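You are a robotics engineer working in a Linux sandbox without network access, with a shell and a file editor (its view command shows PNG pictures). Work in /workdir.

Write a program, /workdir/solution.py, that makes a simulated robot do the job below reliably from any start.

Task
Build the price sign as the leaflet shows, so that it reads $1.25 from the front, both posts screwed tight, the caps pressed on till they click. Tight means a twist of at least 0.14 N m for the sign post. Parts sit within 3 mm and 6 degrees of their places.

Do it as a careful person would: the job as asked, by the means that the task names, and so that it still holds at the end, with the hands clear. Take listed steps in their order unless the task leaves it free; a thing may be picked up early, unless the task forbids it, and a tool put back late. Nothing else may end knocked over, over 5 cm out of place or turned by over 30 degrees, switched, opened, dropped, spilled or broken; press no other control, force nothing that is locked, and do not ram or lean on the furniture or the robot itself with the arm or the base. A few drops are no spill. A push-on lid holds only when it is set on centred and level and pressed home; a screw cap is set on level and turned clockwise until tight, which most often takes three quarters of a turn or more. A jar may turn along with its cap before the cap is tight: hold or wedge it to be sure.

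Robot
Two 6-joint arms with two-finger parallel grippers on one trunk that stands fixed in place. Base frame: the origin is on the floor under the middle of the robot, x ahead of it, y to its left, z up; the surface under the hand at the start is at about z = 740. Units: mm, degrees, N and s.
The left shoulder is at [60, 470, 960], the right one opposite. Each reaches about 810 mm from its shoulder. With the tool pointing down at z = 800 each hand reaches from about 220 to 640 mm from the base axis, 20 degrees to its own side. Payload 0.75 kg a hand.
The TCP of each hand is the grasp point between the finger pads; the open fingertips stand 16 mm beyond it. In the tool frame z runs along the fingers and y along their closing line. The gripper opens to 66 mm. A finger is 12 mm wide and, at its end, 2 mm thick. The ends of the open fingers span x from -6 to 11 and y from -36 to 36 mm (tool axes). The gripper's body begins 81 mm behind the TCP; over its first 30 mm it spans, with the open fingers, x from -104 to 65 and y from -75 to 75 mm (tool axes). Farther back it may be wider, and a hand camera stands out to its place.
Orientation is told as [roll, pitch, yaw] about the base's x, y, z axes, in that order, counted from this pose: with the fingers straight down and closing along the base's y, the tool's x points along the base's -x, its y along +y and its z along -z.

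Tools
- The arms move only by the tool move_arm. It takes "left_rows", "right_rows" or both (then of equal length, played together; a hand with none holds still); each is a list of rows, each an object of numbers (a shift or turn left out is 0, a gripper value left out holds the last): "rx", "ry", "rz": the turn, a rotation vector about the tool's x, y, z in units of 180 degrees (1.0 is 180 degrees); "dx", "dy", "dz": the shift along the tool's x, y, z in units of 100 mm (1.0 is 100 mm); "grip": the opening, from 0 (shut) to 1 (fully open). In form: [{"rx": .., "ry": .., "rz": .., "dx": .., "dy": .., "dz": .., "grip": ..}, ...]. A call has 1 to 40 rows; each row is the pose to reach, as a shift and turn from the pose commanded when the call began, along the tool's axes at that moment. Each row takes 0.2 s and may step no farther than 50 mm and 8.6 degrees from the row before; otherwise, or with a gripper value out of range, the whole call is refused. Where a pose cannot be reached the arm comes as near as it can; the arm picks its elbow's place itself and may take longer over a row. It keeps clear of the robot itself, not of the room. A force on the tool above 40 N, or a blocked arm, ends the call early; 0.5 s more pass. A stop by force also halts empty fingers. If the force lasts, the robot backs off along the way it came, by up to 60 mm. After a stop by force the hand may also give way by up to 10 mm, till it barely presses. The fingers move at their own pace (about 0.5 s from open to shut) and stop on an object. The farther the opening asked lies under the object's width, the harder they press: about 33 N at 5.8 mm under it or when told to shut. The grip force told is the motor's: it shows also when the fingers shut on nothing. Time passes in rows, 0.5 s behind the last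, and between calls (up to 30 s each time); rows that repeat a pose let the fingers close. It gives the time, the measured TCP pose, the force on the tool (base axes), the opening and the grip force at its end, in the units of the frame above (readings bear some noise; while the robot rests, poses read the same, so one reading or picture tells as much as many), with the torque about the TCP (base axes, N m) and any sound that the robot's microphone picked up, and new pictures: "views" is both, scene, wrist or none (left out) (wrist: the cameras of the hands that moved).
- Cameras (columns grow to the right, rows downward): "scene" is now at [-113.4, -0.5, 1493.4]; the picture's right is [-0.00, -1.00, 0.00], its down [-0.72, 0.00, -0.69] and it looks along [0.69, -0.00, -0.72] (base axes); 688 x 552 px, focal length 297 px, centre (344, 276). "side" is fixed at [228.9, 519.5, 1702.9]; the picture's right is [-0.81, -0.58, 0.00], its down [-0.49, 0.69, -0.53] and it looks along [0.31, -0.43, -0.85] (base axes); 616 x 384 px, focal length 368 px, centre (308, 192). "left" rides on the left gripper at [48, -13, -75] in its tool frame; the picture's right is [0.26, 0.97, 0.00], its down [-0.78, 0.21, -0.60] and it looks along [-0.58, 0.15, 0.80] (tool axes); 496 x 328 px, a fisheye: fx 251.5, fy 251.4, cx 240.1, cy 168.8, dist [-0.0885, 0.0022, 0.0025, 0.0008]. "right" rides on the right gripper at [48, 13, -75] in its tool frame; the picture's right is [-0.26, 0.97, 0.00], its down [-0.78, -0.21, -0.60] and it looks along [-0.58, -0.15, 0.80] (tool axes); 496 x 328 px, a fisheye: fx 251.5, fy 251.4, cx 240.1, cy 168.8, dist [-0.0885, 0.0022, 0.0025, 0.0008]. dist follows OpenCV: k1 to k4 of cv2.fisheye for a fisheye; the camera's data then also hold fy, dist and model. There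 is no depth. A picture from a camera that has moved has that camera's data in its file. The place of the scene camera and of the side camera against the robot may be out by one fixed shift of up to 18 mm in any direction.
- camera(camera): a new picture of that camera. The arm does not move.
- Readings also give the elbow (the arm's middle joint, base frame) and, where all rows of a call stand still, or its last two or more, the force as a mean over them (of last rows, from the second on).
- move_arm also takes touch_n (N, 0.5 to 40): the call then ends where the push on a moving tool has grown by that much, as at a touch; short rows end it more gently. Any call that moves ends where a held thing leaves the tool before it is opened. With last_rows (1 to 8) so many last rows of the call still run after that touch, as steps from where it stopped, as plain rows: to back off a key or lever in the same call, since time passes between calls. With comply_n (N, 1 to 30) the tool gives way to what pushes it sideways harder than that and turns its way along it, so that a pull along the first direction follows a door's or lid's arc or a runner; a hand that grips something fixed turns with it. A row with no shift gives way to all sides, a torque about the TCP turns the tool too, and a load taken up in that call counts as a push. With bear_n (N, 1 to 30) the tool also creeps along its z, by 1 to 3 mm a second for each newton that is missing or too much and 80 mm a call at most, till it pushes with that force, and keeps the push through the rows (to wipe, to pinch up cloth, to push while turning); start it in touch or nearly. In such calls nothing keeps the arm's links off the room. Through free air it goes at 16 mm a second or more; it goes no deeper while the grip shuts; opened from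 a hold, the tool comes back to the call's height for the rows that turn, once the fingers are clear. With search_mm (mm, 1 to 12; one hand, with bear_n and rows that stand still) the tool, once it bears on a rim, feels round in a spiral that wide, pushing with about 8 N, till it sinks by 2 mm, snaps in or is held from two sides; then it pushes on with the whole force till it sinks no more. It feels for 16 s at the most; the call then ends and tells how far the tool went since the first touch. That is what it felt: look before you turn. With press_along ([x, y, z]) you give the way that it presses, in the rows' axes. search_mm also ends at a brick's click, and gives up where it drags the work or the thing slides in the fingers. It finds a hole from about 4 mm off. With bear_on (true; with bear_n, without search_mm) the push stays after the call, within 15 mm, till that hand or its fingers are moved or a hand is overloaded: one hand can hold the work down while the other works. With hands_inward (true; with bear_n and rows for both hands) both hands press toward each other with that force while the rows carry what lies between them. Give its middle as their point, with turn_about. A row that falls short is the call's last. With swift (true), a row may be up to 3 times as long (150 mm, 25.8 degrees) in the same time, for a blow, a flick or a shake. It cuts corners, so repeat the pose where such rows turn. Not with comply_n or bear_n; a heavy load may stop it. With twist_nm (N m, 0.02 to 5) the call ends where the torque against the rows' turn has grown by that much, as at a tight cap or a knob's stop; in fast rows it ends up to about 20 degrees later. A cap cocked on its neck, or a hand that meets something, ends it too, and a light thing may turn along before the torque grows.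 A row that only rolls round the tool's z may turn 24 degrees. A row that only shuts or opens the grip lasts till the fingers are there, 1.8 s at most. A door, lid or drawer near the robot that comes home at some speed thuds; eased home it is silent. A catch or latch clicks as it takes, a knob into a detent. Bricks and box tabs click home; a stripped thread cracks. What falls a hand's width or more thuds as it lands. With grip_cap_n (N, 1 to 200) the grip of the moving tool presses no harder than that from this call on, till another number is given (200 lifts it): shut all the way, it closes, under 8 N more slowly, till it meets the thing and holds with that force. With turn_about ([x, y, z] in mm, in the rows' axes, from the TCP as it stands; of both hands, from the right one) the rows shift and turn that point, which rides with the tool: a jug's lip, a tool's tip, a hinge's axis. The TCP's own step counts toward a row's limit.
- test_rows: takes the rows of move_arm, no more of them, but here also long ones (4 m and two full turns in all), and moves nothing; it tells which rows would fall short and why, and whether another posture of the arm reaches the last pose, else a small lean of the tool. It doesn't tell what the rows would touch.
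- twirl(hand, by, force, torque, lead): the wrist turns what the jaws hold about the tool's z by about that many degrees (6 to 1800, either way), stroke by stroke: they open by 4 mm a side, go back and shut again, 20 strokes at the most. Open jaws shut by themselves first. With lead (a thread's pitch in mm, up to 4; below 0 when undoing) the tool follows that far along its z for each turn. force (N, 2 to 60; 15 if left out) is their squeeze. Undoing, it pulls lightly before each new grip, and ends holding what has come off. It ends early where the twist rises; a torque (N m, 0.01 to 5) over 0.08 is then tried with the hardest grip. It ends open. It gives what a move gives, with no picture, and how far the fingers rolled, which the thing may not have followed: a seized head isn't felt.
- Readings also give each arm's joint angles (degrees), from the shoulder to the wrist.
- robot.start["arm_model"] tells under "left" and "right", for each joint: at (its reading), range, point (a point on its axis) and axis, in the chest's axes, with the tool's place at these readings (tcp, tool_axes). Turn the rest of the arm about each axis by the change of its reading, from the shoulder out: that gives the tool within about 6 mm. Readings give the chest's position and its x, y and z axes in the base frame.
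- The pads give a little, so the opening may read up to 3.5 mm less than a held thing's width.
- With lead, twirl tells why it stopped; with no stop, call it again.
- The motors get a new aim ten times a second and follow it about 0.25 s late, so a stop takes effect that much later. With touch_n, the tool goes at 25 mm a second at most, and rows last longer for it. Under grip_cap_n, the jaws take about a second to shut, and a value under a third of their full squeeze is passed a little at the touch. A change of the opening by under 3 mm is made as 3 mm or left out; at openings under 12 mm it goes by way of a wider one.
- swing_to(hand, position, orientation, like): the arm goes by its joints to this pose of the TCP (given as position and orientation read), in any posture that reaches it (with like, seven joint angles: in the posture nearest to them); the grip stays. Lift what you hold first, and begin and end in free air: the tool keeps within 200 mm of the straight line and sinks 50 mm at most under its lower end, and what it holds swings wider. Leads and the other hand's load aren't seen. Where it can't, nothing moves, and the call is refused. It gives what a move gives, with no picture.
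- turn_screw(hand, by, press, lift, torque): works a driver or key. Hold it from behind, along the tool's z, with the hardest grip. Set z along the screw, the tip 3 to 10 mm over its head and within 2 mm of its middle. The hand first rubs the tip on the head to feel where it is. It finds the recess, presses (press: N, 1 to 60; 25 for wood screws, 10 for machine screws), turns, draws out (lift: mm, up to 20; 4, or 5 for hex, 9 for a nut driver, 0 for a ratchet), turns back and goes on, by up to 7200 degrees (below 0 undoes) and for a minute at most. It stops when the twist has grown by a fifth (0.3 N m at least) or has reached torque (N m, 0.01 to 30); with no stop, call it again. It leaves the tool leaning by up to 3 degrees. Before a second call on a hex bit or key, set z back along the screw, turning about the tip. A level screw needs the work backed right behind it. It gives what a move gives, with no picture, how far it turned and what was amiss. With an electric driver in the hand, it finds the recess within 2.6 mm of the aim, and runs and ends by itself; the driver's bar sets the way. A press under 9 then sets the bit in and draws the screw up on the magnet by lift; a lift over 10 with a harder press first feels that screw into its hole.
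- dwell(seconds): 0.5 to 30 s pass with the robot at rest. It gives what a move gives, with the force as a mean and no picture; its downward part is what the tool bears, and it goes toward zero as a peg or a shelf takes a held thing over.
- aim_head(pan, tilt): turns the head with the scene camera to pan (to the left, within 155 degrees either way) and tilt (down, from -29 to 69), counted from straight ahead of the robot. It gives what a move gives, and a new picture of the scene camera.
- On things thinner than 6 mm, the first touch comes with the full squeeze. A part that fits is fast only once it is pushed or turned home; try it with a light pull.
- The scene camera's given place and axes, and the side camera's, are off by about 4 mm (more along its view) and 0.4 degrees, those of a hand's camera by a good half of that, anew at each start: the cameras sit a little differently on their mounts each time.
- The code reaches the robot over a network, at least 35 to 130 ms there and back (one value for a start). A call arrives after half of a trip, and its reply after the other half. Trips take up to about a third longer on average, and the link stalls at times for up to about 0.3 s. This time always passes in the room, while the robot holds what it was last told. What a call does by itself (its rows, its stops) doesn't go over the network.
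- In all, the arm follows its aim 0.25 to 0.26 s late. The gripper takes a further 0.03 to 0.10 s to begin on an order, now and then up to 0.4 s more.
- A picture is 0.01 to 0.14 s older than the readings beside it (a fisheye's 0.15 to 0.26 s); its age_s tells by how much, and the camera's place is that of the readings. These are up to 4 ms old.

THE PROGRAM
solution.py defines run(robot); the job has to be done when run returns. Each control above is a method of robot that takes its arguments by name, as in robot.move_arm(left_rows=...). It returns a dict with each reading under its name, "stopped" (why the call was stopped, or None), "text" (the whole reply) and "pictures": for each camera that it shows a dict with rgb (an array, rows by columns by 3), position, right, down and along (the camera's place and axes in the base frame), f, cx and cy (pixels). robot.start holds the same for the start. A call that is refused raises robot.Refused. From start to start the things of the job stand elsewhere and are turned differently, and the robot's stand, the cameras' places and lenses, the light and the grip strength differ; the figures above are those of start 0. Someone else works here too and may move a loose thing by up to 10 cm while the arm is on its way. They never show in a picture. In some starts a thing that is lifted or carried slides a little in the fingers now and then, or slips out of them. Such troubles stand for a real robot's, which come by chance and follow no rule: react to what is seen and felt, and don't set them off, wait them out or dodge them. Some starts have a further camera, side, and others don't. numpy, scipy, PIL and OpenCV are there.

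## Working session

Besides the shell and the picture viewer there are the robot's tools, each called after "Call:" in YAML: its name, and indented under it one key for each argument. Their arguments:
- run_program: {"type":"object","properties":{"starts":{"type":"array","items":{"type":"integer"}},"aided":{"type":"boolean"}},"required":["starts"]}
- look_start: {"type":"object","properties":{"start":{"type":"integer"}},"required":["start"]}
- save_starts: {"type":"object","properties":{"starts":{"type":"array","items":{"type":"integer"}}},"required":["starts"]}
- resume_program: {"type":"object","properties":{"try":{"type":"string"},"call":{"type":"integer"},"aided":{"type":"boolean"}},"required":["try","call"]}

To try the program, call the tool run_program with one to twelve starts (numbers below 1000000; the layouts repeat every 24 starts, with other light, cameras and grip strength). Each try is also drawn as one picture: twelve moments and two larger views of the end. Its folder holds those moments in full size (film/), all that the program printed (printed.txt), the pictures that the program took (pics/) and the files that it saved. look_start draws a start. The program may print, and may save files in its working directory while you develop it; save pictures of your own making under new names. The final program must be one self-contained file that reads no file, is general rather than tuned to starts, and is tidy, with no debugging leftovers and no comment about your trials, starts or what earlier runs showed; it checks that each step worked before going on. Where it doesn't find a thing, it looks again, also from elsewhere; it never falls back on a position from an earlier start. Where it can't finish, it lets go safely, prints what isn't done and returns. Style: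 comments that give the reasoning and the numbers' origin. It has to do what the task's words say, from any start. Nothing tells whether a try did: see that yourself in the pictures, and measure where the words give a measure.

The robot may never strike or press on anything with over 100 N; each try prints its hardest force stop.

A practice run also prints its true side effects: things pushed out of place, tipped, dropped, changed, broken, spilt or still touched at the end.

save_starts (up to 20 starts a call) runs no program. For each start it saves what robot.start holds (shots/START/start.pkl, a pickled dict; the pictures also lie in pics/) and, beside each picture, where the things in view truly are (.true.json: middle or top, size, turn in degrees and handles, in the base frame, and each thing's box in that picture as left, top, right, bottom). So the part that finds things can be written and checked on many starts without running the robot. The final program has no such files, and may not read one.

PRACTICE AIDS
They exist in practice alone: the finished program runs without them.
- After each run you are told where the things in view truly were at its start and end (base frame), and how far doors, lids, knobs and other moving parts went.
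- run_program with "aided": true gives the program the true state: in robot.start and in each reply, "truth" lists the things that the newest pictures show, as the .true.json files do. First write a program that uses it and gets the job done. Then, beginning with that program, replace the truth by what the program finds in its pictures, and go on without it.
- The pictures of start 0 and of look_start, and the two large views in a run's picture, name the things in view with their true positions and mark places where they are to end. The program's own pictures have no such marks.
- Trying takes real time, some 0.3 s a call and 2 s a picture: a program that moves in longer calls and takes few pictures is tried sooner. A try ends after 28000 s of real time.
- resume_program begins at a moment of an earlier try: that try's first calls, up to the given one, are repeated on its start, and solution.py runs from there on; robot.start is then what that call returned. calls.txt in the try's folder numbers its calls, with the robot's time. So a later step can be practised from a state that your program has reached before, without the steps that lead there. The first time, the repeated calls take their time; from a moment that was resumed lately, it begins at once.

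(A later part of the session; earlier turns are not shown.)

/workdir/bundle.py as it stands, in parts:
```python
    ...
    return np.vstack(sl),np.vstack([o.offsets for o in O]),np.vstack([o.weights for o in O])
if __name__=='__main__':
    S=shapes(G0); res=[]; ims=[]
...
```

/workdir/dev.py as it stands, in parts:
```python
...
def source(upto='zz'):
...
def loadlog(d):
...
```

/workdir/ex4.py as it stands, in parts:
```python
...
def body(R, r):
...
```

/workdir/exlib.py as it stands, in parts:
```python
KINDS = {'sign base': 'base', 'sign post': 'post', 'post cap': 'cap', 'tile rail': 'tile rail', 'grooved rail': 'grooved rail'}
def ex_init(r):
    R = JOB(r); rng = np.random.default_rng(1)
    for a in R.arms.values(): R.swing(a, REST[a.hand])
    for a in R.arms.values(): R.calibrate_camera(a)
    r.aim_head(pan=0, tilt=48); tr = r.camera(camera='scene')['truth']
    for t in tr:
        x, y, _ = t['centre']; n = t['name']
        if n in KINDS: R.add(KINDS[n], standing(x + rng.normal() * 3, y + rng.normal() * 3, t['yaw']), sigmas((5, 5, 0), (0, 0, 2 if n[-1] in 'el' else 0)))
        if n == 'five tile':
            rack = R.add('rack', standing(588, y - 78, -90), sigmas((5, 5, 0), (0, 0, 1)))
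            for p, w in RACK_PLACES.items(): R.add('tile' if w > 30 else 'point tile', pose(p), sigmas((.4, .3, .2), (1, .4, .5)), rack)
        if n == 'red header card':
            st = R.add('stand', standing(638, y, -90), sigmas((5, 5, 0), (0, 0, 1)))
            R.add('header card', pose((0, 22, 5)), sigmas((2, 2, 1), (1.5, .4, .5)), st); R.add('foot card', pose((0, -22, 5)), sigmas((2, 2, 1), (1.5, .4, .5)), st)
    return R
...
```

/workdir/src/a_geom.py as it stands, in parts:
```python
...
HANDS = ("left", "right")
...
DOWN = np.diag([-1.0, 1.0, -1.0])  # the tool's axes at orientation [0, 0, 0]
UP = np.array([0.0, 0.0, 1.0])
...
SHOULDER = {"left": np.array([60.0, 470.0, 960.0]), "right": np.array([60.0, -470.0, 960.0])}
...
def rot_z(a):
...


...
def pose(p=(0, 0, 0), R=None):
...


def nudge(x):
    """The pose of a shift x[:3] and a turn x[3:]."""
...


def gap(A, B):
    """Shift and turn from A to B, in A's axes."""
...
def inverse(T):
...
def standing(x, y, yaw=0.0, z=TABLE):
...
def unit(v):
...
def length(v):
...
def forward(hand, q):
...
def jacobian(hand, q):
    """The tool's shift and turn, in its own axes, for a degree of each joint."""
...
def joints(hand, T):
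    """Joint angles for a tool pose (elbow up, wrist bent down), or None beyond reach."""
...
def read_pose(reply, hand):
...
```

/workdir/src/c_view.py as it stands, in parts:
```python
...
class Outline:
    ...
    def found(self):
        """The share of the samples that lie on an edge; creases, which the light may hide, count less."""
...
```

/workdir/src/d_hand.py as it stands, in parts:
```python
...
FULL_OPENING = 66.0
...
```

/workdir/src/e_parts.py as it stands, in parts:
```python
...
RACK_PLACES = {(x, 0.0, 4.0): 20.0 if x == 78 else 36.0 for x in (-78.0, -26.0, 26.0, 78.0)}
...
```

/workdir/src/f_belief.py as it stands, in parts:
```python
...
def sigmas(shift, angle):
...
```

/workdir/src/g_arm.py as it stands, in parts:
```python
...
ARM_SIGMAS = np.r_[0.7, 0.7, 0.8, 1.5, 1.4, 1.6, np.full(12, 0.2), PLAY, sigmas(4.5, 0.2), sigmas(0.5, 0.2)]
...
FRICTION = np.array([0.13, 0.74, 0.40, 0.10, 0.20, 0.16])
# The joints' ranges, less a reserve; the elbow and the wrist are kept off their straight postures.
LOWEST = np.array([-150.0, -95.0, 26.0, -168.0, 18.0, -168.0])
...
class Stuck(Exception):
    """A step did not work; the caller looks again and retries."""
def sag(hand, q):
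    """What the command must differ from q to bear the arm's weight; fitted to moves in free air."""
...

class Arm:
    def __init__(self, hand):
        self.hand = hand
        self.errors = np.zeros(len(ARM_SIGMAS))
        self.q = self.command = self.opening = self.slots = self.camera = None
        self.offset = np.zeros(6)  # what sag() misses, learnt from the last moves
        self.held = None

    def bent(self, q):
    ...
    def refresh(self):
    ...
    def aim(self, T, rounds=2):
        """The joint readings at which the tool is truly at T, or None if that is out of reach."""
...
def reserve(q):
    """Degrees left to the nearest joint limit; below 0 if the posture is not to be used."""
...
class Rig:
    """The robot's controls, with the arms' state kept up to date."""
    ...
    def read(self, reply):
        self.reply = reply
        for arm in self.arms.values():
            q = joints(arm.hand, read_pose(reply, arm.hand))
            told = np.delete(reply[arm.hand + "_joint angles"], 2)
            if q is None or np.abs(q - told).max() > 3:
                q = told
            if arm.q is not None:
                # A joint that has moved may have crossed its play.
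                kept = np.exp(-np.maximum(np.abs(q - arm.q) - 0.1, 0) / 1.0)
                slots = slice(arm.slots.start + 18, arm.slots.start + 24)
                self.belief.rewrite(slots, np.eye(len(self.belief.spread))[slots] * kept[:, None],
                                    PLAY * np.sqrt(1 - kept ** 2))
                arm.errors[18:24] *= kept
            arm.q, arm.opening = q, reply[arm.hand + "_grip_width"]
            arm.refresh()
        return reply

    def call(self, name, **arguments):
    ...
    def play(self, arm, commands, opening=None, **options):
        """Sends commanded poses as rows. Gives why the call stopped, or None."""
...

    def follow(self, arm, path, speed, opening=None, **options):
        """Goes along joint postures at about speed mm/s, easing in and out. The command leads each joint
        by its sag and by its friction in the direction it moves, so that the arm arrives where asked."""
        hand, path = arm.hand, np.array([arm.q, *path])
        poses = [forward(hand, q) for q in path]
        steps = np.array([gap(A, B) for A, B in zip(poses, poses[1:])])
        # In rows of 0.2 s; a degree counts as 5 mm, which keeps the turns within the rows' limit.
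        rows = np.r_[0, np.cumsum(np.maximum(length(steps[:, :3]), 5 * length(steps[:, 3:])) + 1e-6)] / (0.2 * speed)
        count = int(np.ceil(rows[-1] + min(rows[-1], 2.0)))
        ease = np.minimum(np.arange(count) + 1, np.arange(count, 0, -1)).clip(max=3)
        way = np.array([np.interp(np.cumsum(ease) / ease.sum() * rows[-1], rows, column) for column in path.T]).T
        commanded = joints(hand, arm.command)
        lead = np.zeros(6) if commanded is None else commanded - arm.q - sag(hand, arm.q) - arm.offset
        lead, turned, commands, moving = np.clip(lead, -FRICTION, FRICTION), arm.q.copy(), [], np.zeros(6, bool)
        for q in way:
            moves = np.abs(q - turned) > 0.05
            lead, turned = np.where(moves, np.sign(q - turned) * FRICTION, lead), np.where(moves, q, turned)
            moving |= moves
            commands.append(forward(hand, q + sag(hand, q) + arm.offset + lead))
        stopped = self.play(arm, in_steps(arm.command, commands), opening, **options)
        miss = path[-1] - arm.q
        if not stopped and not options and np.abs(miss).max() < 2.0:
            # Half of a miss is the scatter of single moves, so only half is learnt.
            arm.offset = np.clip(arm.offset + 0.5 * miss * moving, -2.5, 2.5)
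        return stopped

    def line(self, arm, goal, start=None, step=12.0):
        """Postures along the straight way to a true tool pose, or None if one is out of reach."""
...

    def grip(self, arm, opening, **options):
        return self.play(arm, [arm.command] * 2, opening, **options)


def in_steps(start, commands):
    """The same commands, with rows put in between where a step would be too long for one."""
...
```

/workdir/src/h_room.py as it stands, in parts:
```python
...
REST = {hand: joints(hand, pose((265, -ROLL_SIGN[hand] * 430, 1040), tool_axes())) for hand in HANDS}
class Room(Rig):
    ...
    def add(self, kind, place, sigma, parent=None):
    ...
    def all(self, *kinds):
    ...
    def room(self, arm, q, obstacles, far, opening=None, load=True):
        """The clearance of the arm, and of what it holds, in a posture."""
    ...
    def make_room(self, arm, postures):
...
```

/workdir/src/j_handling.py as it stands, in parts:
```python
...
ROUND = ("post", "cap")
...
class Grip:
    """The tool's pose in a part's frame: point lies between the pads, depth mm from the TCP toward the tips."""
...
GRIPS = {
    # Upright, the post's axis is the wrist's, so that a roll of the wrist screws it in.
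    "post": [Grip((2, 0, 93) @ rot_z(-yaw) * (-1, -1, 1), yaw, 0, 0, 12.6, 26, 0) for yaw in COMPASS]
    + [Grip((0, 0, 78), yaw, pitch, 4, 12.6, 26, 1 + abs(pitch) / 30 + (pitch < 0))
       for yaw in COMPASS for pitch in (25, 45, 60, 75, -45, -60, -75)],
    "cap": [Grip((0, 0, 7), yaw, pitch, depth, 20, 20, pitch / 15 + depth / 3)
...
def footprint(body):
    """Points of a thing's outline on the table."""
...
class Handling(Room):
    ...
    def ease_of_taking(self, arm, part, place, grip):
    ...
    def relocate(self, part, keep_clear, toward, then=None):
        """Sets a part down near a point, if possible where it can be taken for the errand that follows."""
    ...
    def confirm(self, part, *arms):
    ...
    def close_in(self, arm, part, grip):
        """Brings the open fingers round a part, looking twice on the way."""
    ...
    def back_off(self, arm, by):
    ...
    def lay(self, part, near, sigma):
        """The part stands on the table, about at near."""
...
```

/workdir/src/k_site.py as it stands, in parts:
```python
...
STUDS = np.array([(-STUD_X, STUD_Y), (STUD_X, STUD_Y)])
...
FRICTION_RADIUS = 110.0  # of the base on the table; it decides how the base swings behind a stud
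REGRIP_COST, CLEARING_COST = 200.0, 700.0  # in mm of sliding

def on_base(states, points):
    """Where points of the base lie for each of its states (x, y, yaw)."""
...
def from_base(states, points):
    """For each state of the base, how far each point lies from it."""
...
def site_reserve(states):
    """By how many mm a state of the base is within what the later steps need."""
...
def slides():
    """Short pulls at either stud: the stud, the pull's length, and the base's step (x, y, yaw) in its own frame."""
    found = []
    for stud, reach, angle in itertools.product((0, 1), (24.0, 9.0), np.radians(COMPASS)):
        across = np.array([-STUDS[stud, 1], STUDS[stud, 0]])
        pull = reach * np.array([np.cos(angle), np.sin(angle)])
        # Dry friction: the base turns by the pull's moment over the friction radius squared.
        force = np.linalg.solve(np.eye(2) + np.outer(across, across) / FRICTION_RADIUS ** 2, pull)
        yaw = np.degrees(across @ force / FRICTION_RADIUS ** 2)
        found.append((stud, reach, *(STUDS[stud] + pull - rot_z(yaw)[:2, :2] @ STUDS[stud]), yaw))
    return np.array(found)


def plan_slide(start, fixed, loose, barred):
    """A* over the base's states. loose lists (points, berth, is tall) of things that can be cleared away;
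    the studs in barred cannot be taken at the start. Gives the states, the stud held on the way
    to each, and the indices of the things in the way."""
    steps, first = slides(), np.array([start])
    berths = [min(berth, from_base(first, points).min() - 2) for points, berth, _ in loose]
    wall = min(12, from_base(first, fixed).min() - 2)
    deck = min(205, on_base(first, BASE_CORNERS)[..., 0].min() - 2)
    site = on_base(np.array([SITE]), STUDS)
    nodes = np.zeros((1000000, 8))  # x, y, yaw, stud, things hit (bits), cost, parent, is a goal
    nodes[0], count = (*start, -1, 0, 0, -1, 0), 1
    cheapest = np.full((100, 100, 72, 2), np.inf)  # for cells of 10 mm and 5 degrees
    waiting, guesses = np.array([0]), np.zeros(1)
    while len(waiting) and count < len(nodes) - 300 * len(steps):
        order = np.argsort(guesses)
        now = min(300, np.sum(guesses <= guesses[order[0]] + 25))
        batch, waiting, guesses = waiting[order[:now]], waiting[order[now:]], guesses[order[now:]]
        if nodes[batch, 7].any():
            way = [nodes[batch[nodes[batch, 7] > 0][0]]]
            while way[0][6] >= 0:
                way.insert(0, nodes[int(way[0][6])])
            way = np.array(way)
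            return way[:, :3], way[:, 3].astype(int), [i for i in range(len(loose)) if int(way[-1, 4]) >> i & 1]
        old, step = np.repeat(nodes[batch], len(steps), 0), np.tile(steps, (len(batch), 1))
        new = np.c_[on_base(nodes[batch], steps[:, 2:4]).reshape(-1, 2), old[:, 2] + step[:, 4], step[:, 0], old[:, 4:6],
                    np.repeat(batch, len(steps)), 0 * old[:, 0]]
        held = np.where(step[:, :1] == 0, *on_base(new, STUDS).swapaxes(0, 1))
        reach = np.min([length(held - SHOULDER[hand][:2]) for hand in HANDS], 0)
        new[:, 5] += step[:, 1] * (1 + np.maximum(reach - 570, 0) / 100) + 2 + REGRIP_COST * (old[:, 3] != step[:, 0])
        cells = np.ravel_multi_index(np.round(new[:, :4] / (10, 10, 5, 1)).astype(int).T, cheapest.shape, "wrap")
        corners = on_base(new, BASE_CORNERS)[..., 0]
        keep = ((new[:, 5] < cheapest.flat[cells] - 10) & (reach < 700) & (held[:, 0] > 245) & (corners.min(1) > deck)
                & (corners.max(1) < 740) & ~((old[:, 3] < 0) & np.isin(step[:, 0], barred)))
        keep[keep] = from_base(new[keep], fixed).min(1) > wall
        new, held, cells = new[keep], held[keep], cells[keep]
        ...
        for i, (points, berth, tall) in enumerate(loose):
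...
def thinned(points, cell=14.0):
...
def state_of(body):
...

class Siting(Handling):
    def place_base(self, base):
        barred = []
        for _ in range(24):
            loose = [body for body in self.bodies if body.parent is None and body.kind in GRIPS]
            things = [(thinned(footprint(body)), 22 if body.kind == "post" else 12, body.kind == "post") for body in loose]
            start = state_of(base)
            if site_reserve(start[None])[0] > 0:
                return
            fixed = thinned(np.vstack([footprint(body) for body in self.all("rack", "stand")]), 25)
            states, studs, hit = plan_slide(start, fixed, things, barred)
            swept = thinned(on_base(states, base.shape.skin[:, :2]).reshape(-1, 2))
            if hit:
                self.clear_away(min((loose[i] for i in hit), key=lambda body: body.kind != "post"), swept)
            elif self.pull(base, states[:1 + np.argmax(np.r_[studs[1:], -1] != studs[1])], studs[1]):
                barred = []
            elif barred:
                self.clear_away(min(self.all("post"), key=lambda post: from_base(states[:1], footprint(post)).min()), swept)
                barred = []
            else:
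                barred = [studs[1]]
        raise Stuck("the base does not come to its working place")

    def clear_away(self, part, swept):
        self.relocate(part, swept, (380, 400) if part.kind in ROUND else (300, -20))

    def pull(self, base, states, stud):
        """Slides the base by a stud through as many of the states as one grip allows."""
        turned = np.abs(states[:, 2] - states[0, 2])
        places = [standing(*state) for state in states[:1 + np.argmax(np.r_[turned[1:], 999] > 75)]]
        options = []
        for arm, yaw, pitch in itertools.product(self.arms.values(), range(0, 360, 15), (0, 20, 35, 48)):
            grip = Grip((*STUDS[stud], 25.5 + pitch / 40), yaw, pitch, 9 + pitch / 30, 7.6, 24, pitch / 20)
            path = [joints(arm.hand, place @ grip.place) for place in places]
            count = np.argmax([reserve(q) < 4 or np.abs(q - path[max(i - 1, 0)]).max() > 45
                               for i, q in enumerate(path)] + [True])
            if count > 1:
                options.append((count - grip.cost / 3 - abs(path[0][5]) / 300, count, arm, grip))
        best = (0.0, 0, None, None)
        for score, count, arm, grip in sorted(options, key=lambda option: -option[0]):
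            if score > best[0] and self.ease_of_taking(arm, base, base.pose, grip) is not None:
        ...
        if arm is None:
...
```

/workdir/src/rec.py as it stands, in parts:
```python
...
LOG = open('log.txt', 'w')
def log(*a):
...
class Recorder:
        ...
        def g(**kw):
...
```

```bash
cd /workdir && cat > t12.py <<'E'
from dev import *; exec(source())
D={h:[] for h in HANDS}
for run in sys.argv[1:]:
    cmd={h:None for h in HANDS}
    for c,kw,r in loadlog('runs/'+run):
        if c=='swing_to':
            h=kw['hand']; cmd[h]=read_pose({h+'_position':kw['position'],h+'_orientation':kw['orientation']},h)
        if c=='move_arm':
            for h in HANDS:
                if h+'_rows' in kw and cmd[h] is not None:
                    w=kw[h+'_rows'][-1]; cmd[h]=cmd[h]@nudge(np.array([w.get(k,0) for k in("dx","dy","dz","rx","ry","rz")])*sigmas(100.,180.))
                    if r['stopped'] or 'bear_n' in kw: cmd[h]=None; continue
                    T=read_pose(r,h); q=joints(h,T); qc=joints(h,cmd[h])
                    if q is None or qc is None: continue
                    J=jacobian(h,q); R=T[:3,:3]
                    tau=J[:3].T@(R.T@r[h+'_contact_force'])*57.3/1000+J[3:].T@(R.T@r[h+'_torque'])
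                    D[h].append(np.r_[qc-q-sag(h,q),tau])
d=np.vstack([v for v in D.values() if v]); print(len(d))
for j in range(6):
    A=np.c_[d[:,j],np.ones(len(d))]; k=np.linalg.lstsq(A,-d[:,6+j],rcond=None)[0]; print(j,'Nm/deg %.3f off %.3f'%tuple(k),'res %.3f'%np.std(A@k+d[:,6+j]),'sd tau %.3f'%d[:,6+j].std(),'sd dq %.3f'%d[:,j].std())
E
python t12.py 010_start0 010_start2 010_start11 010_start18 007_start5; python t12.py 007_start5;  python t12.py 010_start0
```

```text
42
0 Nm/deg 0.543 off 0.051 res 0.368 sd tau 0.380 sd dq 0.175
1 Nm/deg 1.605 off -0.521 res 1.074 sd tau 1.451 sd dq 0.608
2 Nm/deg 2.572 off -0.706 res 1.297 sd tau 1.946 sd dq 0.564
3 Nm/deg 0.042 off 0.011 res 0.143 sd tau 0.143 sd dq 0.170
4 Nm/deg 0.369 off -0.445 res 1.123 sd tau 1.129 sd dq 0.330
5 Nm/deg 0.021 off 0.000 res 0.039 sd tau 0.039 sd dq 0.259
15
0 Nm/deg 0.587 off 0.168 res 0.478 sd tau 0.489 sd dq 0.178
1 Nm/deg 1.980 off -0.190 res 0.818 sd tau 1.317 sd dq 0.521
2 Nm/deg 2.483 off -0.396 res 1.353 sd tau 1.942 sd dq 0.561
3 Nm/deg 0.103 off -0.019 res 0.177 sd tau 0.179 sd dq 0.217
4 Nm/deg -0.337 off -0.160 res 0.830 sd tau 0.838 sd dq 0.336
5 Nm/deg 0.041 off -0.006 res 0.043 sd tau 0.045 sd dq 0.327
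21
0 Nm/deg 0.674 off 0.014 res 0.286 sd tau 0.308 sd dq 0.170
1 Nm/deg 1.806 off -0.569 res 1.060 sd tau 1.650 sd dq 0.701
2 Nm/deg 2.282 off -0.726 res 1.360 sd tau 1.788 sd dq 0.508
3 Nm/deg 0.011 off 0.025 res 0.123 sd tau 0.123 sd dq 0.134
4 Nm/deg 1.240 off -0.084 res 1.115 sd tau 1.189 sd dq 0.333
5 Nm/deg -0.026 off 0.008 res 0.036 sd tau 0.037 sd dq 0.210
```

```bash
cd /workdir && cat > t13.py <<'E'
from dev import *; exec(source()); import re
cmd=None; n=0
for c,kw,r in loadlog('runs/010_start0'):
    if c in('note','start'): continue
    n+=1
    if n>45: break
    if c=='swing_to' and kw['hand']=='left': cmd=read_pose({'left_position':kw['position'],'left_orientation':kw['orientation']},'left')
    if c=='move_arm' and 'left_rows' in kw:
        w=kw['left_rows'][-1]; cmd=cmd@nudge(np.array([w.get(k,0) for k in("dx","dy","dz","rx","ry","rz")])*sigmas(100.,180.))
        if r['stopped']: cmd=read_pose(r,'left')
h='left'
for l in open('runs/012_start0/log.txt'):
    m=re.findall(r'[\(\[]([^\)\]]*)[\)\]]',l); v=[np.array(eval(x)) for x in m]; cmd=cmd@pose(v[0]); p,F,T=v[1],v[4],v[5]
    qc=joints(h,cmd); C=forward(h,qc-sag(h,qc)); rad=unit((p-SHOULDER[h])*(1,1,0)); B=np.array([rad,np.cross(UP,rad),UP])
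    print(l[:17],'lag rad/tan/z',B@(C[:3,3]-p),'F',B@F,'T',B@T)
E
python t13.py
```

```text
held (0, 0, -8) [ lag rad/tan/z [-4.72  1.13 -2.82] F [21.27 -0.82 -1.3 ] T [ 0.1   0.24 -0.02]
held (0, 0, -8) [ lag rad/tan/z [-1.55  3.21  4.84] F [10.19 -1.23 -9.3 ] T [ 0.07 -0.53 -0.05]
held (0, 0, -8) [ lag rad/tan/z [ 2.09  5.69 12.31] F [  8.38  -1.6  -10.4 ] T [ 0.18 -0.62 -0.05]
held (0, 0, 8) [5 lag rad/tan/z [2.01 6.05 4.34] F [ 9.2  -2.06 -6.3 ] T [ 0.06 -0.01 -0.02]
held (0, 0, 8) [5 lag rad/tan/z [ 1.5   6.17 -3.52] F [-3.88 -0.4   2.4 ] T [ 0.06  0.07 -0.01]
held (0, 0, 8) [5 lag rad/tan/z [  1.03   6.21 -11.29] F [-7.11 -1.58 12.1 ] T [0.1  0.16 0.03]
held (0, 20, 0) [ lag rad/tan/z [  4.92   9.13 -10.58] F [-29.34  -1.93  11.  ] T [ 0.07 -0.04  0.07]
held (0, 20, 0) [ lag rad/tan/z [  3.24   8.74 -12.22] F [-28.64  -1.86  10.3 ] T [0.05 0.01 0.07]
held (0, -20, 0)  lag rad/tan/z [-11.79   2.61 -10.78] F [29.14 -1.45 -0.1 ] T [-0.12  0.4  -0.02]
held (0, -20, 0)  lag rad/tan/z [-12.65  -0.72  -9.39] F [26.96  0.52 -0.2 ] T [-0.12  0.33  0.02]
held (20, 0, 0) [ lag rad/tan/z [-11.68  19.34  -8.55] F [26.76 -3.92  0.1 ] T [-0.08  0.45 -0.04]
held (20, 0, 0) [ lag rad/tan/z [-10.88  36.36  -7.87] F [26.91 -7.53 -0.1 ] T [-0.05  0.38 -0.06]
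held (-20, 0, 0)  lag rad/tan/z [-3.65 17.35 -8.55] F [-12.89  -3.84   1.3 ] T [-0.15 -0.38 -0.06]
held (-20, 0, 0)  lag rad/tan/z [ 2.56 -1.07 -9.19] F [-27.15  -0.15  11.3 ] T [-0.04 -0.43 -0.03]
held (0, 0, 0) [5 lag rad/tan/z [  3.41  -0.96 -10.39] F [-11.22  -0.14   1.2 ] T [-0.06 -0.19 -0.01]
held (0, 0, -30)  lag rad/tan/z [ 4.4  -1.28 10.19] F [ 3.04  0.02 -4.9 ] T [-0.07 -0.24  0.  ]
free (0, 0, -8) [ lag rad/tan/z [ 4.07 -1.29 10.35] F [ 2.01  0.27 -6.2 ] T [-0.06 -0.27  0.02]
free (0, 0, -8) [ lag rad/tan/z [ 3.54 -0.72  9.92] F [ 1.16 -0.06 -4.8 ] T [-0.04 -0.25  0.02]
free (0, 0, -8) [ lag rad/tan/z [ 2.32 -0.97  8.29] F [ 9.61  0.21 -5.3 ] T [-0.05 -0.15  0.01]
free (0, 0, 8) [5 lag rad/tan/z [-0.48 -0.58  0.12] F [11.23 -0.06 -2.1 ] T [-0.07  0.26 -0.02]
free (0, 0, 8) [5 lag rad/tan/z [-1.5  -0.38 -5.05] F [ 8.52 -0.7   0.6 ] T [-0.03  0.25  0.03]
free (0, 0, 8) [5 lag rad/tan/z [ -3.81  -0.07 -12.11] F [-0.42  0.57  3.6 ] T [-0.07  0.27 -0.01]
free (0, 20, 0) [ lag rad/tan/z [-2.19  2.1  -8.98] F [-16.85  -0.74   1.3 ] T [-0.04 -0.27  0.04]
free (0, 20, 0) [ lag rad/tan/z [-1.88  2.51 -9.3 ] F [-19.45   0.15   0.1 ] T [-0.03 -0.24 -0.02]
free (0, -20, 0)  lag rad/tan/z [ 1.66 -3.    5.92] F [21.6  -0.15 -3.4 ] T [ 0.06  0.19 -0.04]
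free (0, -20, 0)  lag rad/tan/z [ 1.02 -2.38  6.69] F [17.99 -0.51 -4.9 ] T [0.07 0.27 0.  ]
free (20, 0, 0) [ lag rad/tan/z [0.58 0.55 6.12] F [18.01 -1.34 -4.1 ] T [ 0.07  0.27 -0.01]
free (20, 0, 0) [ lag rad/tan/z [0.57 0.76 6.1 ] F [16.33 -0.28 -4.4 ] T [ 0.04  0.26 -0.01]
free (-20, 0, 0)  lag rad/tan/z [ 0.02 -1.27 -2.68] F [-9.25  0.75 -0.6 ] T [ 0.05 -0.26 -0.06]
free (-20, 0, 0)  lag rad/tan/z [-1.18 -1.84 -8.31] F [-11.99   0.03   1.  ] T [ 0.06 -0.23 -0.07]
free (0, 0, 0) [5 lag rad/tan/z [-1.36 -1.71 -8.31] F [-11.54   0.04   0.5 ] T [ 0.07 -0.17 -0.02]
free (0, 0, -30)  lag rad/tan/z [ 3.33 -2.14 10.37] F [ 1.08 -0.11 -5.9 ] T [ 0.05 -0.29 -0.05]
```

```bash
cd /workdir
python - <<'E'
s=open('src/g_arm.py').read()
s=s.replace('''# The joints' ranges''','''# Degrees that each joint gives for a N m, from pulling at a heavy thing.
SOFTNESS = np.array([0.8, 0.25, 0.27, 2.0, 1.3, 6.0])
# The joints' ranges''')
s=s.replace('''class Arm:''','''def give(hand, q, force):
    """What the command must differ from q for the tool to push with a force (base axes)."""
    return SOFTNESS * ((force @ forward(hand, q)[:3, :3]) @ jacobian(hand, q)[:3]) * 0.0573


class Arm:''')
s=s.replace('''    def follow(self, arm, path, speed, opening=None, **options):
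        """Goes along joint postures at about speed mm/s, easing in and out. The command leads each joint
        by its sag and by its friction in the direction it moves, so that the arm arrives where asked."""''','''    def follow(self, arm, path, speed, opening=None, push=None, **options):
        """Goes along joint postures at about speed mm/s, easing in and out. The command leads each joint
        by its sag and by its friction in the direction it moves, so that the arm arrives where asked.
        push is a force that the tool is to exert on the way."""''')
s=s.replace('''            commands.append(forward(hand, q + sag(hand, q) + arm.offset + lead))''','''            strain = 0.0 if push is None else give(hand, q, push)
            commands.append(forward(hand, q + sag(hand, q) + arm.offset + lead + strain))''')
s=s.replace("if not stopped and not options and np.abs(miss).max() < 2.0:","if not stopped and not options and push is None and np.abs(miss).max() < 2.0:")
s=s.replace('''    def grip(self, arm, opening, **options):''','''    def relax(self, arm):
        """Takes the strain off the arm, so that it does not spring when it lets go."""
        self.play(arm, in_steps(arm.command, [forward(arm.hand, arm.q + sag(arm.hand, arm.q) + arm.offset)]))

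    def grip(self, arm, opening, **options):''')
open('src/g_arm.py','w').write(s)

s=open('src/k_site.py').read()
s=s.replace('''REGRIP_COST, CLEARING_COST = 200.0, 700.0  # in mm of sliding''','''SLIDING_FORCE = 9.0
REGRIP_COST, CLEARING_COST = 200.0, 700.0  # in mm of sliding''')
s=s.replace('''"""Short pulls at either stud: the stud, the pull's length, and the base's step (x, y, yaw) in its own frame."""''','''"""Short pulls at either stud: the stud, the pull's length, and, in the base's frame,
    the base's step (x, y, yaw) and the force that it takes (x, y)."""''')
s=s.replace('''        found.append((stud, reach, *(STUDS[stud] + pull - rot_z(yaw)[:2, :2] @ STUDS[stud]), yaw))
    return np.array(found)
''','''        found.append((stud, reach, *(STUDS[stud] + pull - rot_z(yaw)[:2, :2] @ STUDS[stud]), yaw,
                      *(SLIDING_FORCE * force / np.hypot(length(force), across @ force / FRICTION_RADIUS))))
    return np.array(found)


SLIDES = slides()
''')
s=s.replace('''Gives the states, the stud held on the way
    to each, and the indices of the things in the way."""
    steps, first = slides(), np.array([start])''','''Gives the states, the slides between them,
    and the indices of the things in the way."""
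    steps, first = SLIDES, np.array([start])''')
s=s.replace("nodes = np.zeros((1000000, 8))  # x, y, yaw, stud, things hit (bits), cost, parent, is a goal","nodes = np.zeros((1000000, 9))  # x, y, yaw, stud, things hit (bits), cost, parent, is a goal, last slide")
s=s.replace("(*start, -1, 0, 0, -1, 0), 1","(*start, -1, 0, 0, -1, 0, 0), 1")
s=s.replace("return way[:, :3], way[:, 3].astype(int), [i","return way[:, :3], steps[way[1:, 8].astype(int)], [i")
s=s.replace("np.repeat(batch, len(steps)), 0 * old[:, 0]]","np.repeat(batch, len(steps)), 0 * old[:, 0], np.tile(np.arange(len(steps)), len(batch))]")
s=s.replace('''        new[:, 5] += step[:, 1] * (1 + np.maximum(reach - 570, 0) / 100) + 2 + REGRIP_COST * (old[:, 3] != step[:, 0])
''','''        # The fingers have to be set anew for another stud, and also where the force takes another line.
        change = 1 - np.abs(np.sum(unit(step[:, 5:]) * unit(steps[old[:, 8].astype(int), 5:]), 1))
        new[:, 5] += (step[:, 1] * (1 + np.maximum(reach - 570, 0) / 60) + 2
                      + REGRIP_COST * np.where(old[:, 3] == step[:, 0], 0.6 * np.sqrt(np.abs(change)), 1))
''')
s=s[:s.index('class Siting')]+'''class Siting(Handling):
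    def place_base(self, base):
        barred = []
        for _ in range(30):
            loose = [body for body in self.bodies if body.parent is None and body.kind in GRIPS]
            things = [(thinned(footprint(body)), 24 if body.kind == "post" else 14, body.kind == "post") for body in loose]
            start = state_of(base)
            if site_reserve(start[None])[0] > 0:
                return
            fixed = thinned(np.vstack([footprint(body) for body in self.all("rack", "stand")]), 25)
            states, steps, hit = plan_slide(start, fixed, things, barred)
            swept = thinned(on_base(states, base.shape.skin[:, :2]).reshape(-1, 2))
            if hit:
                self.clear_away(min((loose[i] for i in hit), key=lambda body: body.kind != "post"), swept)
            elif self.pull(base, states, steps):
                barred = []
            elif barred:
                self.clear_away(min(self.all("post"), key=lambda post: from_base(states[:1], footprint(post)).min()), swept)
                barred = []
            else:
                barred = [steps[0, 0]]
        raise Stuck("the base does not come to its working place")

    def clear_away(self, part, swept):
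        self.relocate(part, swept, (380, 400) if part.kind in ROUND else (300, -20))

    def stud_grip(self, base, places, steps):
        """The (number of steps, arm, grip) that gets the base farthest."""
        options = []
        for arm, yaw, pitch in itertools.product(self.arms.values(), range(0, 360, 15), (0, 20, 35, 48)):
            grip = Grip((*STUDS[int(steps[0, 0])], 25.5 + pitch / 40), yaw, pitch, 9 + pitch / 30, 7.6, 24, pitch / 20)
            # Pulled along the pads rather than across them, the stud creeps by up to 13 % of the way.
            along = np.abs(steps[:, 5:] @ rot_z(yaw)[:2, 0]) / SLIDING_FORCE
            creep = np.cumsum(steps[:, 1] * 0.13 * np.maximum(along - 0.35, 0.03) / 0.55)
            path = [joints(arm.hand, places[0] @ grip.place)]
            for place in places[1:1 + np.sum(creep < 4)]:
                q = joints(arm.hand, place @ grip.place)
                if min(reserve(q), reserve(path[0])) < 4 or np.abs(q - path[-1]).max() > 45:
                    break
                path.append(q)
            if len(path) > 1:
                options.append((len(path) - grip.cost / 3 - creep[len(path) - 2] / 3 - abs(path[0][5]) / 300, path, arm, grip))
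        best = (-99.0, 0, None, None)
        for score, path, arm, grip in sorted(options, key=lambda option: -option[0]):
            if score > best[0] and self.ease_of_taking(arm, base, base.pose, grip) is not None:
                obstacles = self.obstacles(arm, [base], other_arm=False)
                free = np.argmax([self.room(arm, q, obstacles, 12, 8) < 10 for q in path[1:]] + [True])
                if free and score + 1 + free - len(path) > best[0]:
                    best = (score + 1 + free - len(path), free, arm, grip)
        return best[1:]

    def pull(self, base, states, steps):
        """Slides the base through as many of the states as one grip on a stud allows."""
        other = (steps[:, 0] != steps[0, 0]) | (np.abs(states[1:, 2] - states[0, 2]) > 75)
        steps = steps[:np.argmax(np.r_[other, True])]
        places = [standing(*state) for state in states[:len(steps) + 1]]
        count, arm, grip = self.stud_grip(base, places, steps)
        if arm is None:
            return False
        self.make_room(arm, [joints(arm.hand, place @ grip.place) for place in places[:count + 1]])
        self.close_in(arm, base, grip)
        self.clasp(arm, grip, "stud")
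        seat, now = inverse(base.pose) @ arm.pose, base.pose @ inverse(places[0])
        effort, stopped = 1.0, None
        for i in list(range(count)) + [count - 1]:
            goal = now @ places[i + 1] @ seat
            q, force = arm.aim(goal), places[i][:3, :2] @ steps[i, 5:]
            stopped = q is None or self.follow(arm, [q], 70, push=effort * force)
            if stopped:
                break
            # The force is only known roughly: go by how far the hand is left behind.
            strain = give(arm.hand, q, force) / np.sqrt(SOFTNESS)
            effort = np.clip(effort + 0.7 * ((q - arm.q) / np.sqrt(SOFTNESS)) @ strain / (strain @ strain), 0.3, 1.8)
        self.relax(arm)
        self.grip(arm, grip.opening)
        self.lay(base, arm.pose @ inverse(seat), 6.0)
        self.back_off(arm, 70)
        self.grip(arm, FULL_OPENING)
        self.confirm(base, arm)
        return True


'''
open('src/k_site.py','w').write(s)
E
cat > mock.py <<'E'
# offline kinematic mock: python mock.py 'code using R' layouts...
from dev import *; exec(source()); from lay import things; import traceback
KINDS = {'sign base': 'base', 'sign post': 'post', 'post cap': 'cap', 'tile rail': 'tile rail', 'grooved rail': 'grooved rail'}
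class Mock:
    class Refused(Exception): pass
    def __init__(s):
        s.cmd={h:forward(h,REST[h]+sag(h,REST[h])) for h in HANDS}; s.q={h:REST[h].copy() for h in HANDS}; s.w={h:66. for h in HANDS}; s.clock=0; s.n=0; s.strain={h:0 for h in HANDS}; s.start=s.reply()
    def reply(s):
        r=dict(clock=s.clock,stopped=None,text='',pictures={})
        for h in HANDS:
            T=forward(h,s.q[h]); r[h+'_position']=T[:3,3]; r[h+'_orientation']=Rotation.from_matrix(T[:3,:3]@DOWN).as_euler('xyz',degrees=True); r[h+'_joint angles']=np.insert(s.q[h],2,0); r[h+'_grip_width']=s.w[h]; r[h+'_contact_force']=np.zeros(3); r[h+'_torque']=np.zeros(3)
        return r
    def move_arm(s,**k):
        s.n+=1
        for h in HANDS:
            rows=k.get(h+'_rows')
            if rows:
                assert len(rows)<=40; prev=pose(); s.clock+=.2*len(rows)+.6
                for w in rows:
                    T=nudge(np.array([w[k] for k in("dx","dy","dz","rx","ry","rz")])*sigmas(100.,180.)); g=gap(prev,T); prev=T
                    assert length(g[:3])<=50 and (length(g[3:])<=8.6 or length(g[:5])<.01 and abs(g[5])<=24),g
                    if 'grip' in w: s.w[h]=w['grip']*66
                s.cmd[h]=s.cmd[h]@T
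        return s.reply()
    def dwell(s,seconds): s.n+=1; s.clock+=seconds+.4; return s.reply()
def patch():
    f0=Rig.follow
    def follow(self,arm,path,*a,**k):
        self.robot.q[arm.hand]=np.array(path[-1]); k.pop('touch_n',None); return f0(self,arm,path,*a,**k)
    Rig.follow=follow
    def look(self,*arms): self.call('dwell',seconds=.5); return {b:1. for b in self.bodies}
    Room.look=look
    def clasp(self,arm,grip,what): self.grip(arm,grip.width); V and print('   %s takes %s yaw %d pitch %d at %s t=%d'%(arm.hand,what,grip.yaw,grip.pitch,grip.point,self.robot.clock)); LOG.append(what+':'+arm.hand[0]+str(grip.pitch))
    Handling.clasp=clasp
V=False; LOG=[]
def world(s,cls,seed=0):
    R=cls(Mock()); rng=np.random.default_rng(seed+s)
    for a in R.arms.values():
        a.command=R.robot.cmd[a.hand]
        if seed: a.errors[:]=rng.normal(size=len(ARM_SIGMAS))*ARM_SIGMAS; a.refresh()
    for t in things(s):
        x,y,_=t['centre']; n=t['name']
        if n in KINDS: R.add(KINDS[n],standing(x,y,t['yaw']),np.zeros(6))
        if n=='five tile':
            rack=R.add('rack',standing(588,y-78,-90),np.zeros(6))
            for (p,w),sign in zip(RACK_PLACES.items(),'53$.271'): R.add('tile' if w>30 else 'point tile',pose(p),np.zeros(6),rack).sign=sign
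        if n=='red header card':
            st=R.add('stand',standing(638,y,-90),np.zeros(6)); R.add('header card',pose((0,22,4.5)),np.zeros(6),st); R.add('foot card',pose((0,-22,4.5)),np.zeros(6),st)
    return R
if __name__=='__main__':
    patch(); V='-v' in sys.argv; cls=Job if 'Job' in globals() else Siting; seed=int(next((a[2:] for a in sys.argv if a.startswith('-s')),0))
    for s in [int(a) for a in sys.argv[2:] if a[0]!='-'] or range(24):
        R=world(s,cls,seed); t=time.process_time(); LOG.clear(); err=''
        try: exec(sys.argv[1])
        except Stuck as e: err='STUCK '+str(e)+' '+' '.join(f.name for f in traceback.extract_tb(e.__traceback__)[2:])
        print(s,'cpu %.0f'%(time.process_time()-t),'t=%d'%R.robot.clock,' '.join(LOG),err,flush=True)
E
timeout 570 python mock.py 'R.place_base(R.all("base")[0])'
```

```text
0 cpu 3 t=72 tile rail:l0 stud:l0 stud:l0 
1 cpu 3 t=95 post:l0 stud:l35 stud:l20 stud:l0 
2 cpu 2 t=91 stud:r35 stud:r0 stud:l0 
3 cpu 2 t=77 stud:r20 stud:l0 stud:l20 
4 cpu 2 t=73 tile rail:l0 stud:l0 stud:l0 
5 cpu 2 t=69 stud:l0 stud:l0 stud:l0 
6 cpu 1 t=36 stud:l0 stud:l0 
7 cpu 1 t=46 stud:l0 stud:l0 
8 cpu 3 t=107 stud:l0 stud:l35 stud:l0 stud:l0 
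9 cpu 1 t=35 stud:r20 
10 cpu 0 t=21 stud:l0 
11 cpu 3 t=84 stud:l0 stud:l20 stud:l0 
12 cpu 5 t=91 stud:r20 stud:l35 stud:l20 
13 cpu 2 t=59 stud:l0 stud:l35 
14 cpu 0 t=27 stud:l0 
15 cpu 5 t=88 stud:l35 stud:l0 stud:l20 
16 cpu 4 t=105 stud:l0 stud:l0 stud:l0 stud:l0 
17 cpu 0 t=29 stud:l0 
18 cpu 43 t=251 stud:l35 stud:l20 stud:l20 stud:l20 stud:l20 stud:l20 stud:l20 stud:l20 stud:l48 stud:l35 stud:l35 stud:l48 stud:l48 post:l0 stud:l48 STUCK the base does not come to its working place place_base
19 cpu 5 t=91 stud:l0 stud:l0 stud:l0 
20 cpu 1 t=44 stud:l0 stud:l0 
21 cpu 2 t=58 stud:l0 stud:l20 
22 cpu 1 t=27 stud:l0 
23 cpu 0 t=20 stud:r20 
```

```bash
cd /workdir && timeout 570 python mock.py '
p0=Siting.pull
def pull(self,base,states,steps):
    print(states[0],states[-1],"".join("AB"[int(s)] for s in steps[:,0]), steps[:6,5:].round().tolist()); return p0(self,base,states,steps)
Siting.pull=pull
R.place_base(R.all("base")[0])' 18 -v | cut -c1-220 | head -30
```

```text
[592.  65. 113.] [357.17 100.96 -12.72] AAAAAAAAAAAAAABBBBBAAAAAA [[-0.0, 6.0], [-0.0, 6.0], [-0.0, 6.0], [-0.0, 6.0], [-0.0, 6.0], [-0.0, 6.0]]
[592.  65. 113.] [352.28  98.67 -13.37] BBBBBAAAAAAAAAAAAAAAAABBBBBBAAA [[-6.0, -5.0], [-6.0, -5.0], [-6.0, -5.0], [-6.0, -5.0], [-6.0, -5.0], [-0.0, 6.0]]
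   left takes stud yaw 285 pitch 35 at [112.     7.5   26.38] t=9
[626.76  43.88 100.02] [352.89 104.29 -18.29] AAAAAAAAAAAAAAAAAAABBAAAA [[-0.0, 6.0], [-0.0, 6.0], [-0.0, 6.0], [-0.0, 6.0], [-0.0, 6.0], [-0.0, 6.0]]
[626.76  43.88 100.02] [350.32 103.11 -18.14] BAAAAAAAAAAAAABBBBBBAAAAA [[8.0, -2.0], [-0.0, 6.0], [-0.0, 6.0], [-0.0, 6.0], [-0.0, 6.0], [-0.0, 6.0]]
   left takes stud yaw 240 pitch 20 at [112.    7.5  26. ] t=29
[627.35  51.75  98.72] [350.32 103.11 -18.14] AAAAAAAAAAAAABBBBBBAAAAA [[-0.0, 6.0], [-0.0, 6.0], [-0.0, 6.0], [-0.0, 6.0], [-0.0, 6.0], [-0.0, 6.0]]
[627.35  51.75  98.72] [354.87  99.   -13.25] BAAAAAAAAAAAAAAAABBBBBAAA [[-8.0, 2.0], [-0.0, 6.0], [-0.0, 6.0], [-0.0, 6.0], [-0.0, 6.0], [-0.0, 6.0]]
   left takes stud yaw 240 pitch 20 at [112.    7.5  26. ] t=44
[626.57  43.95 100.02] [349.35 103.4  -20.48] AAAAAAAAAAAAAAABBBBBAAAAB [[-0.0, 6.0], [-0.0, 6.0], [-0.0, 6.0], [-0.0, 6.0], [-0.0, 6.0], [-0.0, 6.0]]
[626.57  43.95 100.02] [350.13 103.18 -18.14] BAAAAAAAAAAAAABBBBBBAAAAA [[8.0, -2.0], [-0.0, 6.0], [-0.0, 6.0], [-0.0, 6.0], [-0.0, 6.0], [-0.0, 6.0]]
   left takes stud yaw 240 pitch 20 at [112.    7.5  26. ] t=58
[627.16  51.82  98.72] [350.13 103.18 -18.14] AAAAAAAAAAAAABBBBBBAAAAA [[-0.0, 6.0], [-0.0, 6.0], [-0.0, 6.0], [-0.0, 6.0], [-0.0, 6.0], [-0.0, 6.0]]
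[627.16  51.82  98.72] [353.67 101.4  -15.67] BAAAAAAAAAAAAAAAAAABBAA [[-0.0, -6.0], [-6.0, 5.0], [-6.0, 5.0], [-0.0, 6.0], [-0.0, 6.0], [-0.0, 6.0]]
   left takes stud yaw 210 pitch 20 at [112.    7.5  26. ] t=74
[631.56  52.28  96.38] [349.61  95.04 -13.59] AAAAAAAAAAAAAAAAAAAAAAAAAABBB [[-6.0, 5.0], [-6.0, 5.0], [-0.0, 6.0], [-0.0, 6.0], [-0.0, 6.0], [-0.0, 6.0]]
[631.56  52.28  96.38] [352.41 101.33 -14.08] BAAAAAAAAAAAAAAAAAABBBAAAA [[-8.0, 2.0], [-0.0, 6.0], [-0.0, 6.0], [-0.0, 6.0], [-0.0, 6.0], [-0.0, 6.0]]
   left takes stud yaw 240 pitch 20 at [112.    7.5  26. ] t=89
[630.47  44.52  97.68] [350.51 104.85 -20.  ] AAAAAAAAAAAAAABBBBBBAAA [[-0.0, 6.0], [-0.0, 6.0], [-0.0, 6.0], [-0.0, 6.0], [-0.0, 6.0], [-0.0, 6.0]]
[630.47  44.52  97.68] [354.06 102.16 -16.32] BAAAAAAAAAAAAAAABBBBBAAAAA [[0.0, 6.0], [-0.0, 6.0], [-0.0, 6.0], [-0.0, 6.0], [-0.0, 6.0], [-0.0, 6.0]]
   left takes stud yaw 210 pitch 20 at [112.    7.5  26. ] t=105
[626.02  44.32 100.02] [351.22 105.75 -21.17] AAAAAAAAAAAAAAAAAAABBBBAAAAA [[-0.0, 6.0], [-0.0, 6.0], [-0.0, 6.0], [-0.0, 6.0], [-0.0, 6.0], [-0.0, 6.0]]
[626.02  44.32 100.02] [354.19  99.18 -14.38] BAAAAAAAAAAAAAABBBBBBAAAA [[8.0, -2.0], [-0.0, 6.0], [-0.0, 6.0], [-0.0, 6.0], [-0.0, 6.0], [-0.0, 6.0]]
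   left takes stud yaw 240 pitch 20 at [112.    7.5  26. ] t=120
[626.6   52.2   98.72] [354.19  99.18 -14.38] AAAAAAAAAAAAAABBBBBBAAAA [[-0.0, 6.0], [-0.0, 6.0], [-0.0, 6.0], [-0.0, 6.0], [-0.0, 6.0], [-0.0, 6.0]]
[626.6   52.2   98.72] [352.47 100.68 -13.64] BBBBAAAAAAAAAAAAAAAAAAAABA [[-6.0, -5.0], [-6.0, -5.0], [-6.0, -5.0], [-6.0, -5.0], [-0.0, 6.0], [-0.0, 6.0]]
   left takes stud yaw 270 pitch 48 at [112.    7.5  26.7] t=136
[657.87  20.43  84.44] [353.1  100.94 -13.7 ] AAAAAAAAAAAAAAAAAAAAAAB [[-0.0, 6.0], [-0.0, 6.0], [-0.0, 6.0], [-0.0, 6.0], [-0.0, 6.0], [-0.0, 6.0]]
[657.87  20.43  84.44] [352.58  97.16 -13.52] BAAAAAAAAAAAAAAAAAAABBA [[8.0, 3.0], [-0.0, 6.0], [-0.0, 6.0], [-0.0, 6.0], [-0.0, 6.0], [-0.0, 6.0]]
   left takes stud yaw 255 pitch 35 at [112.     7.5   26.38] t=155
```

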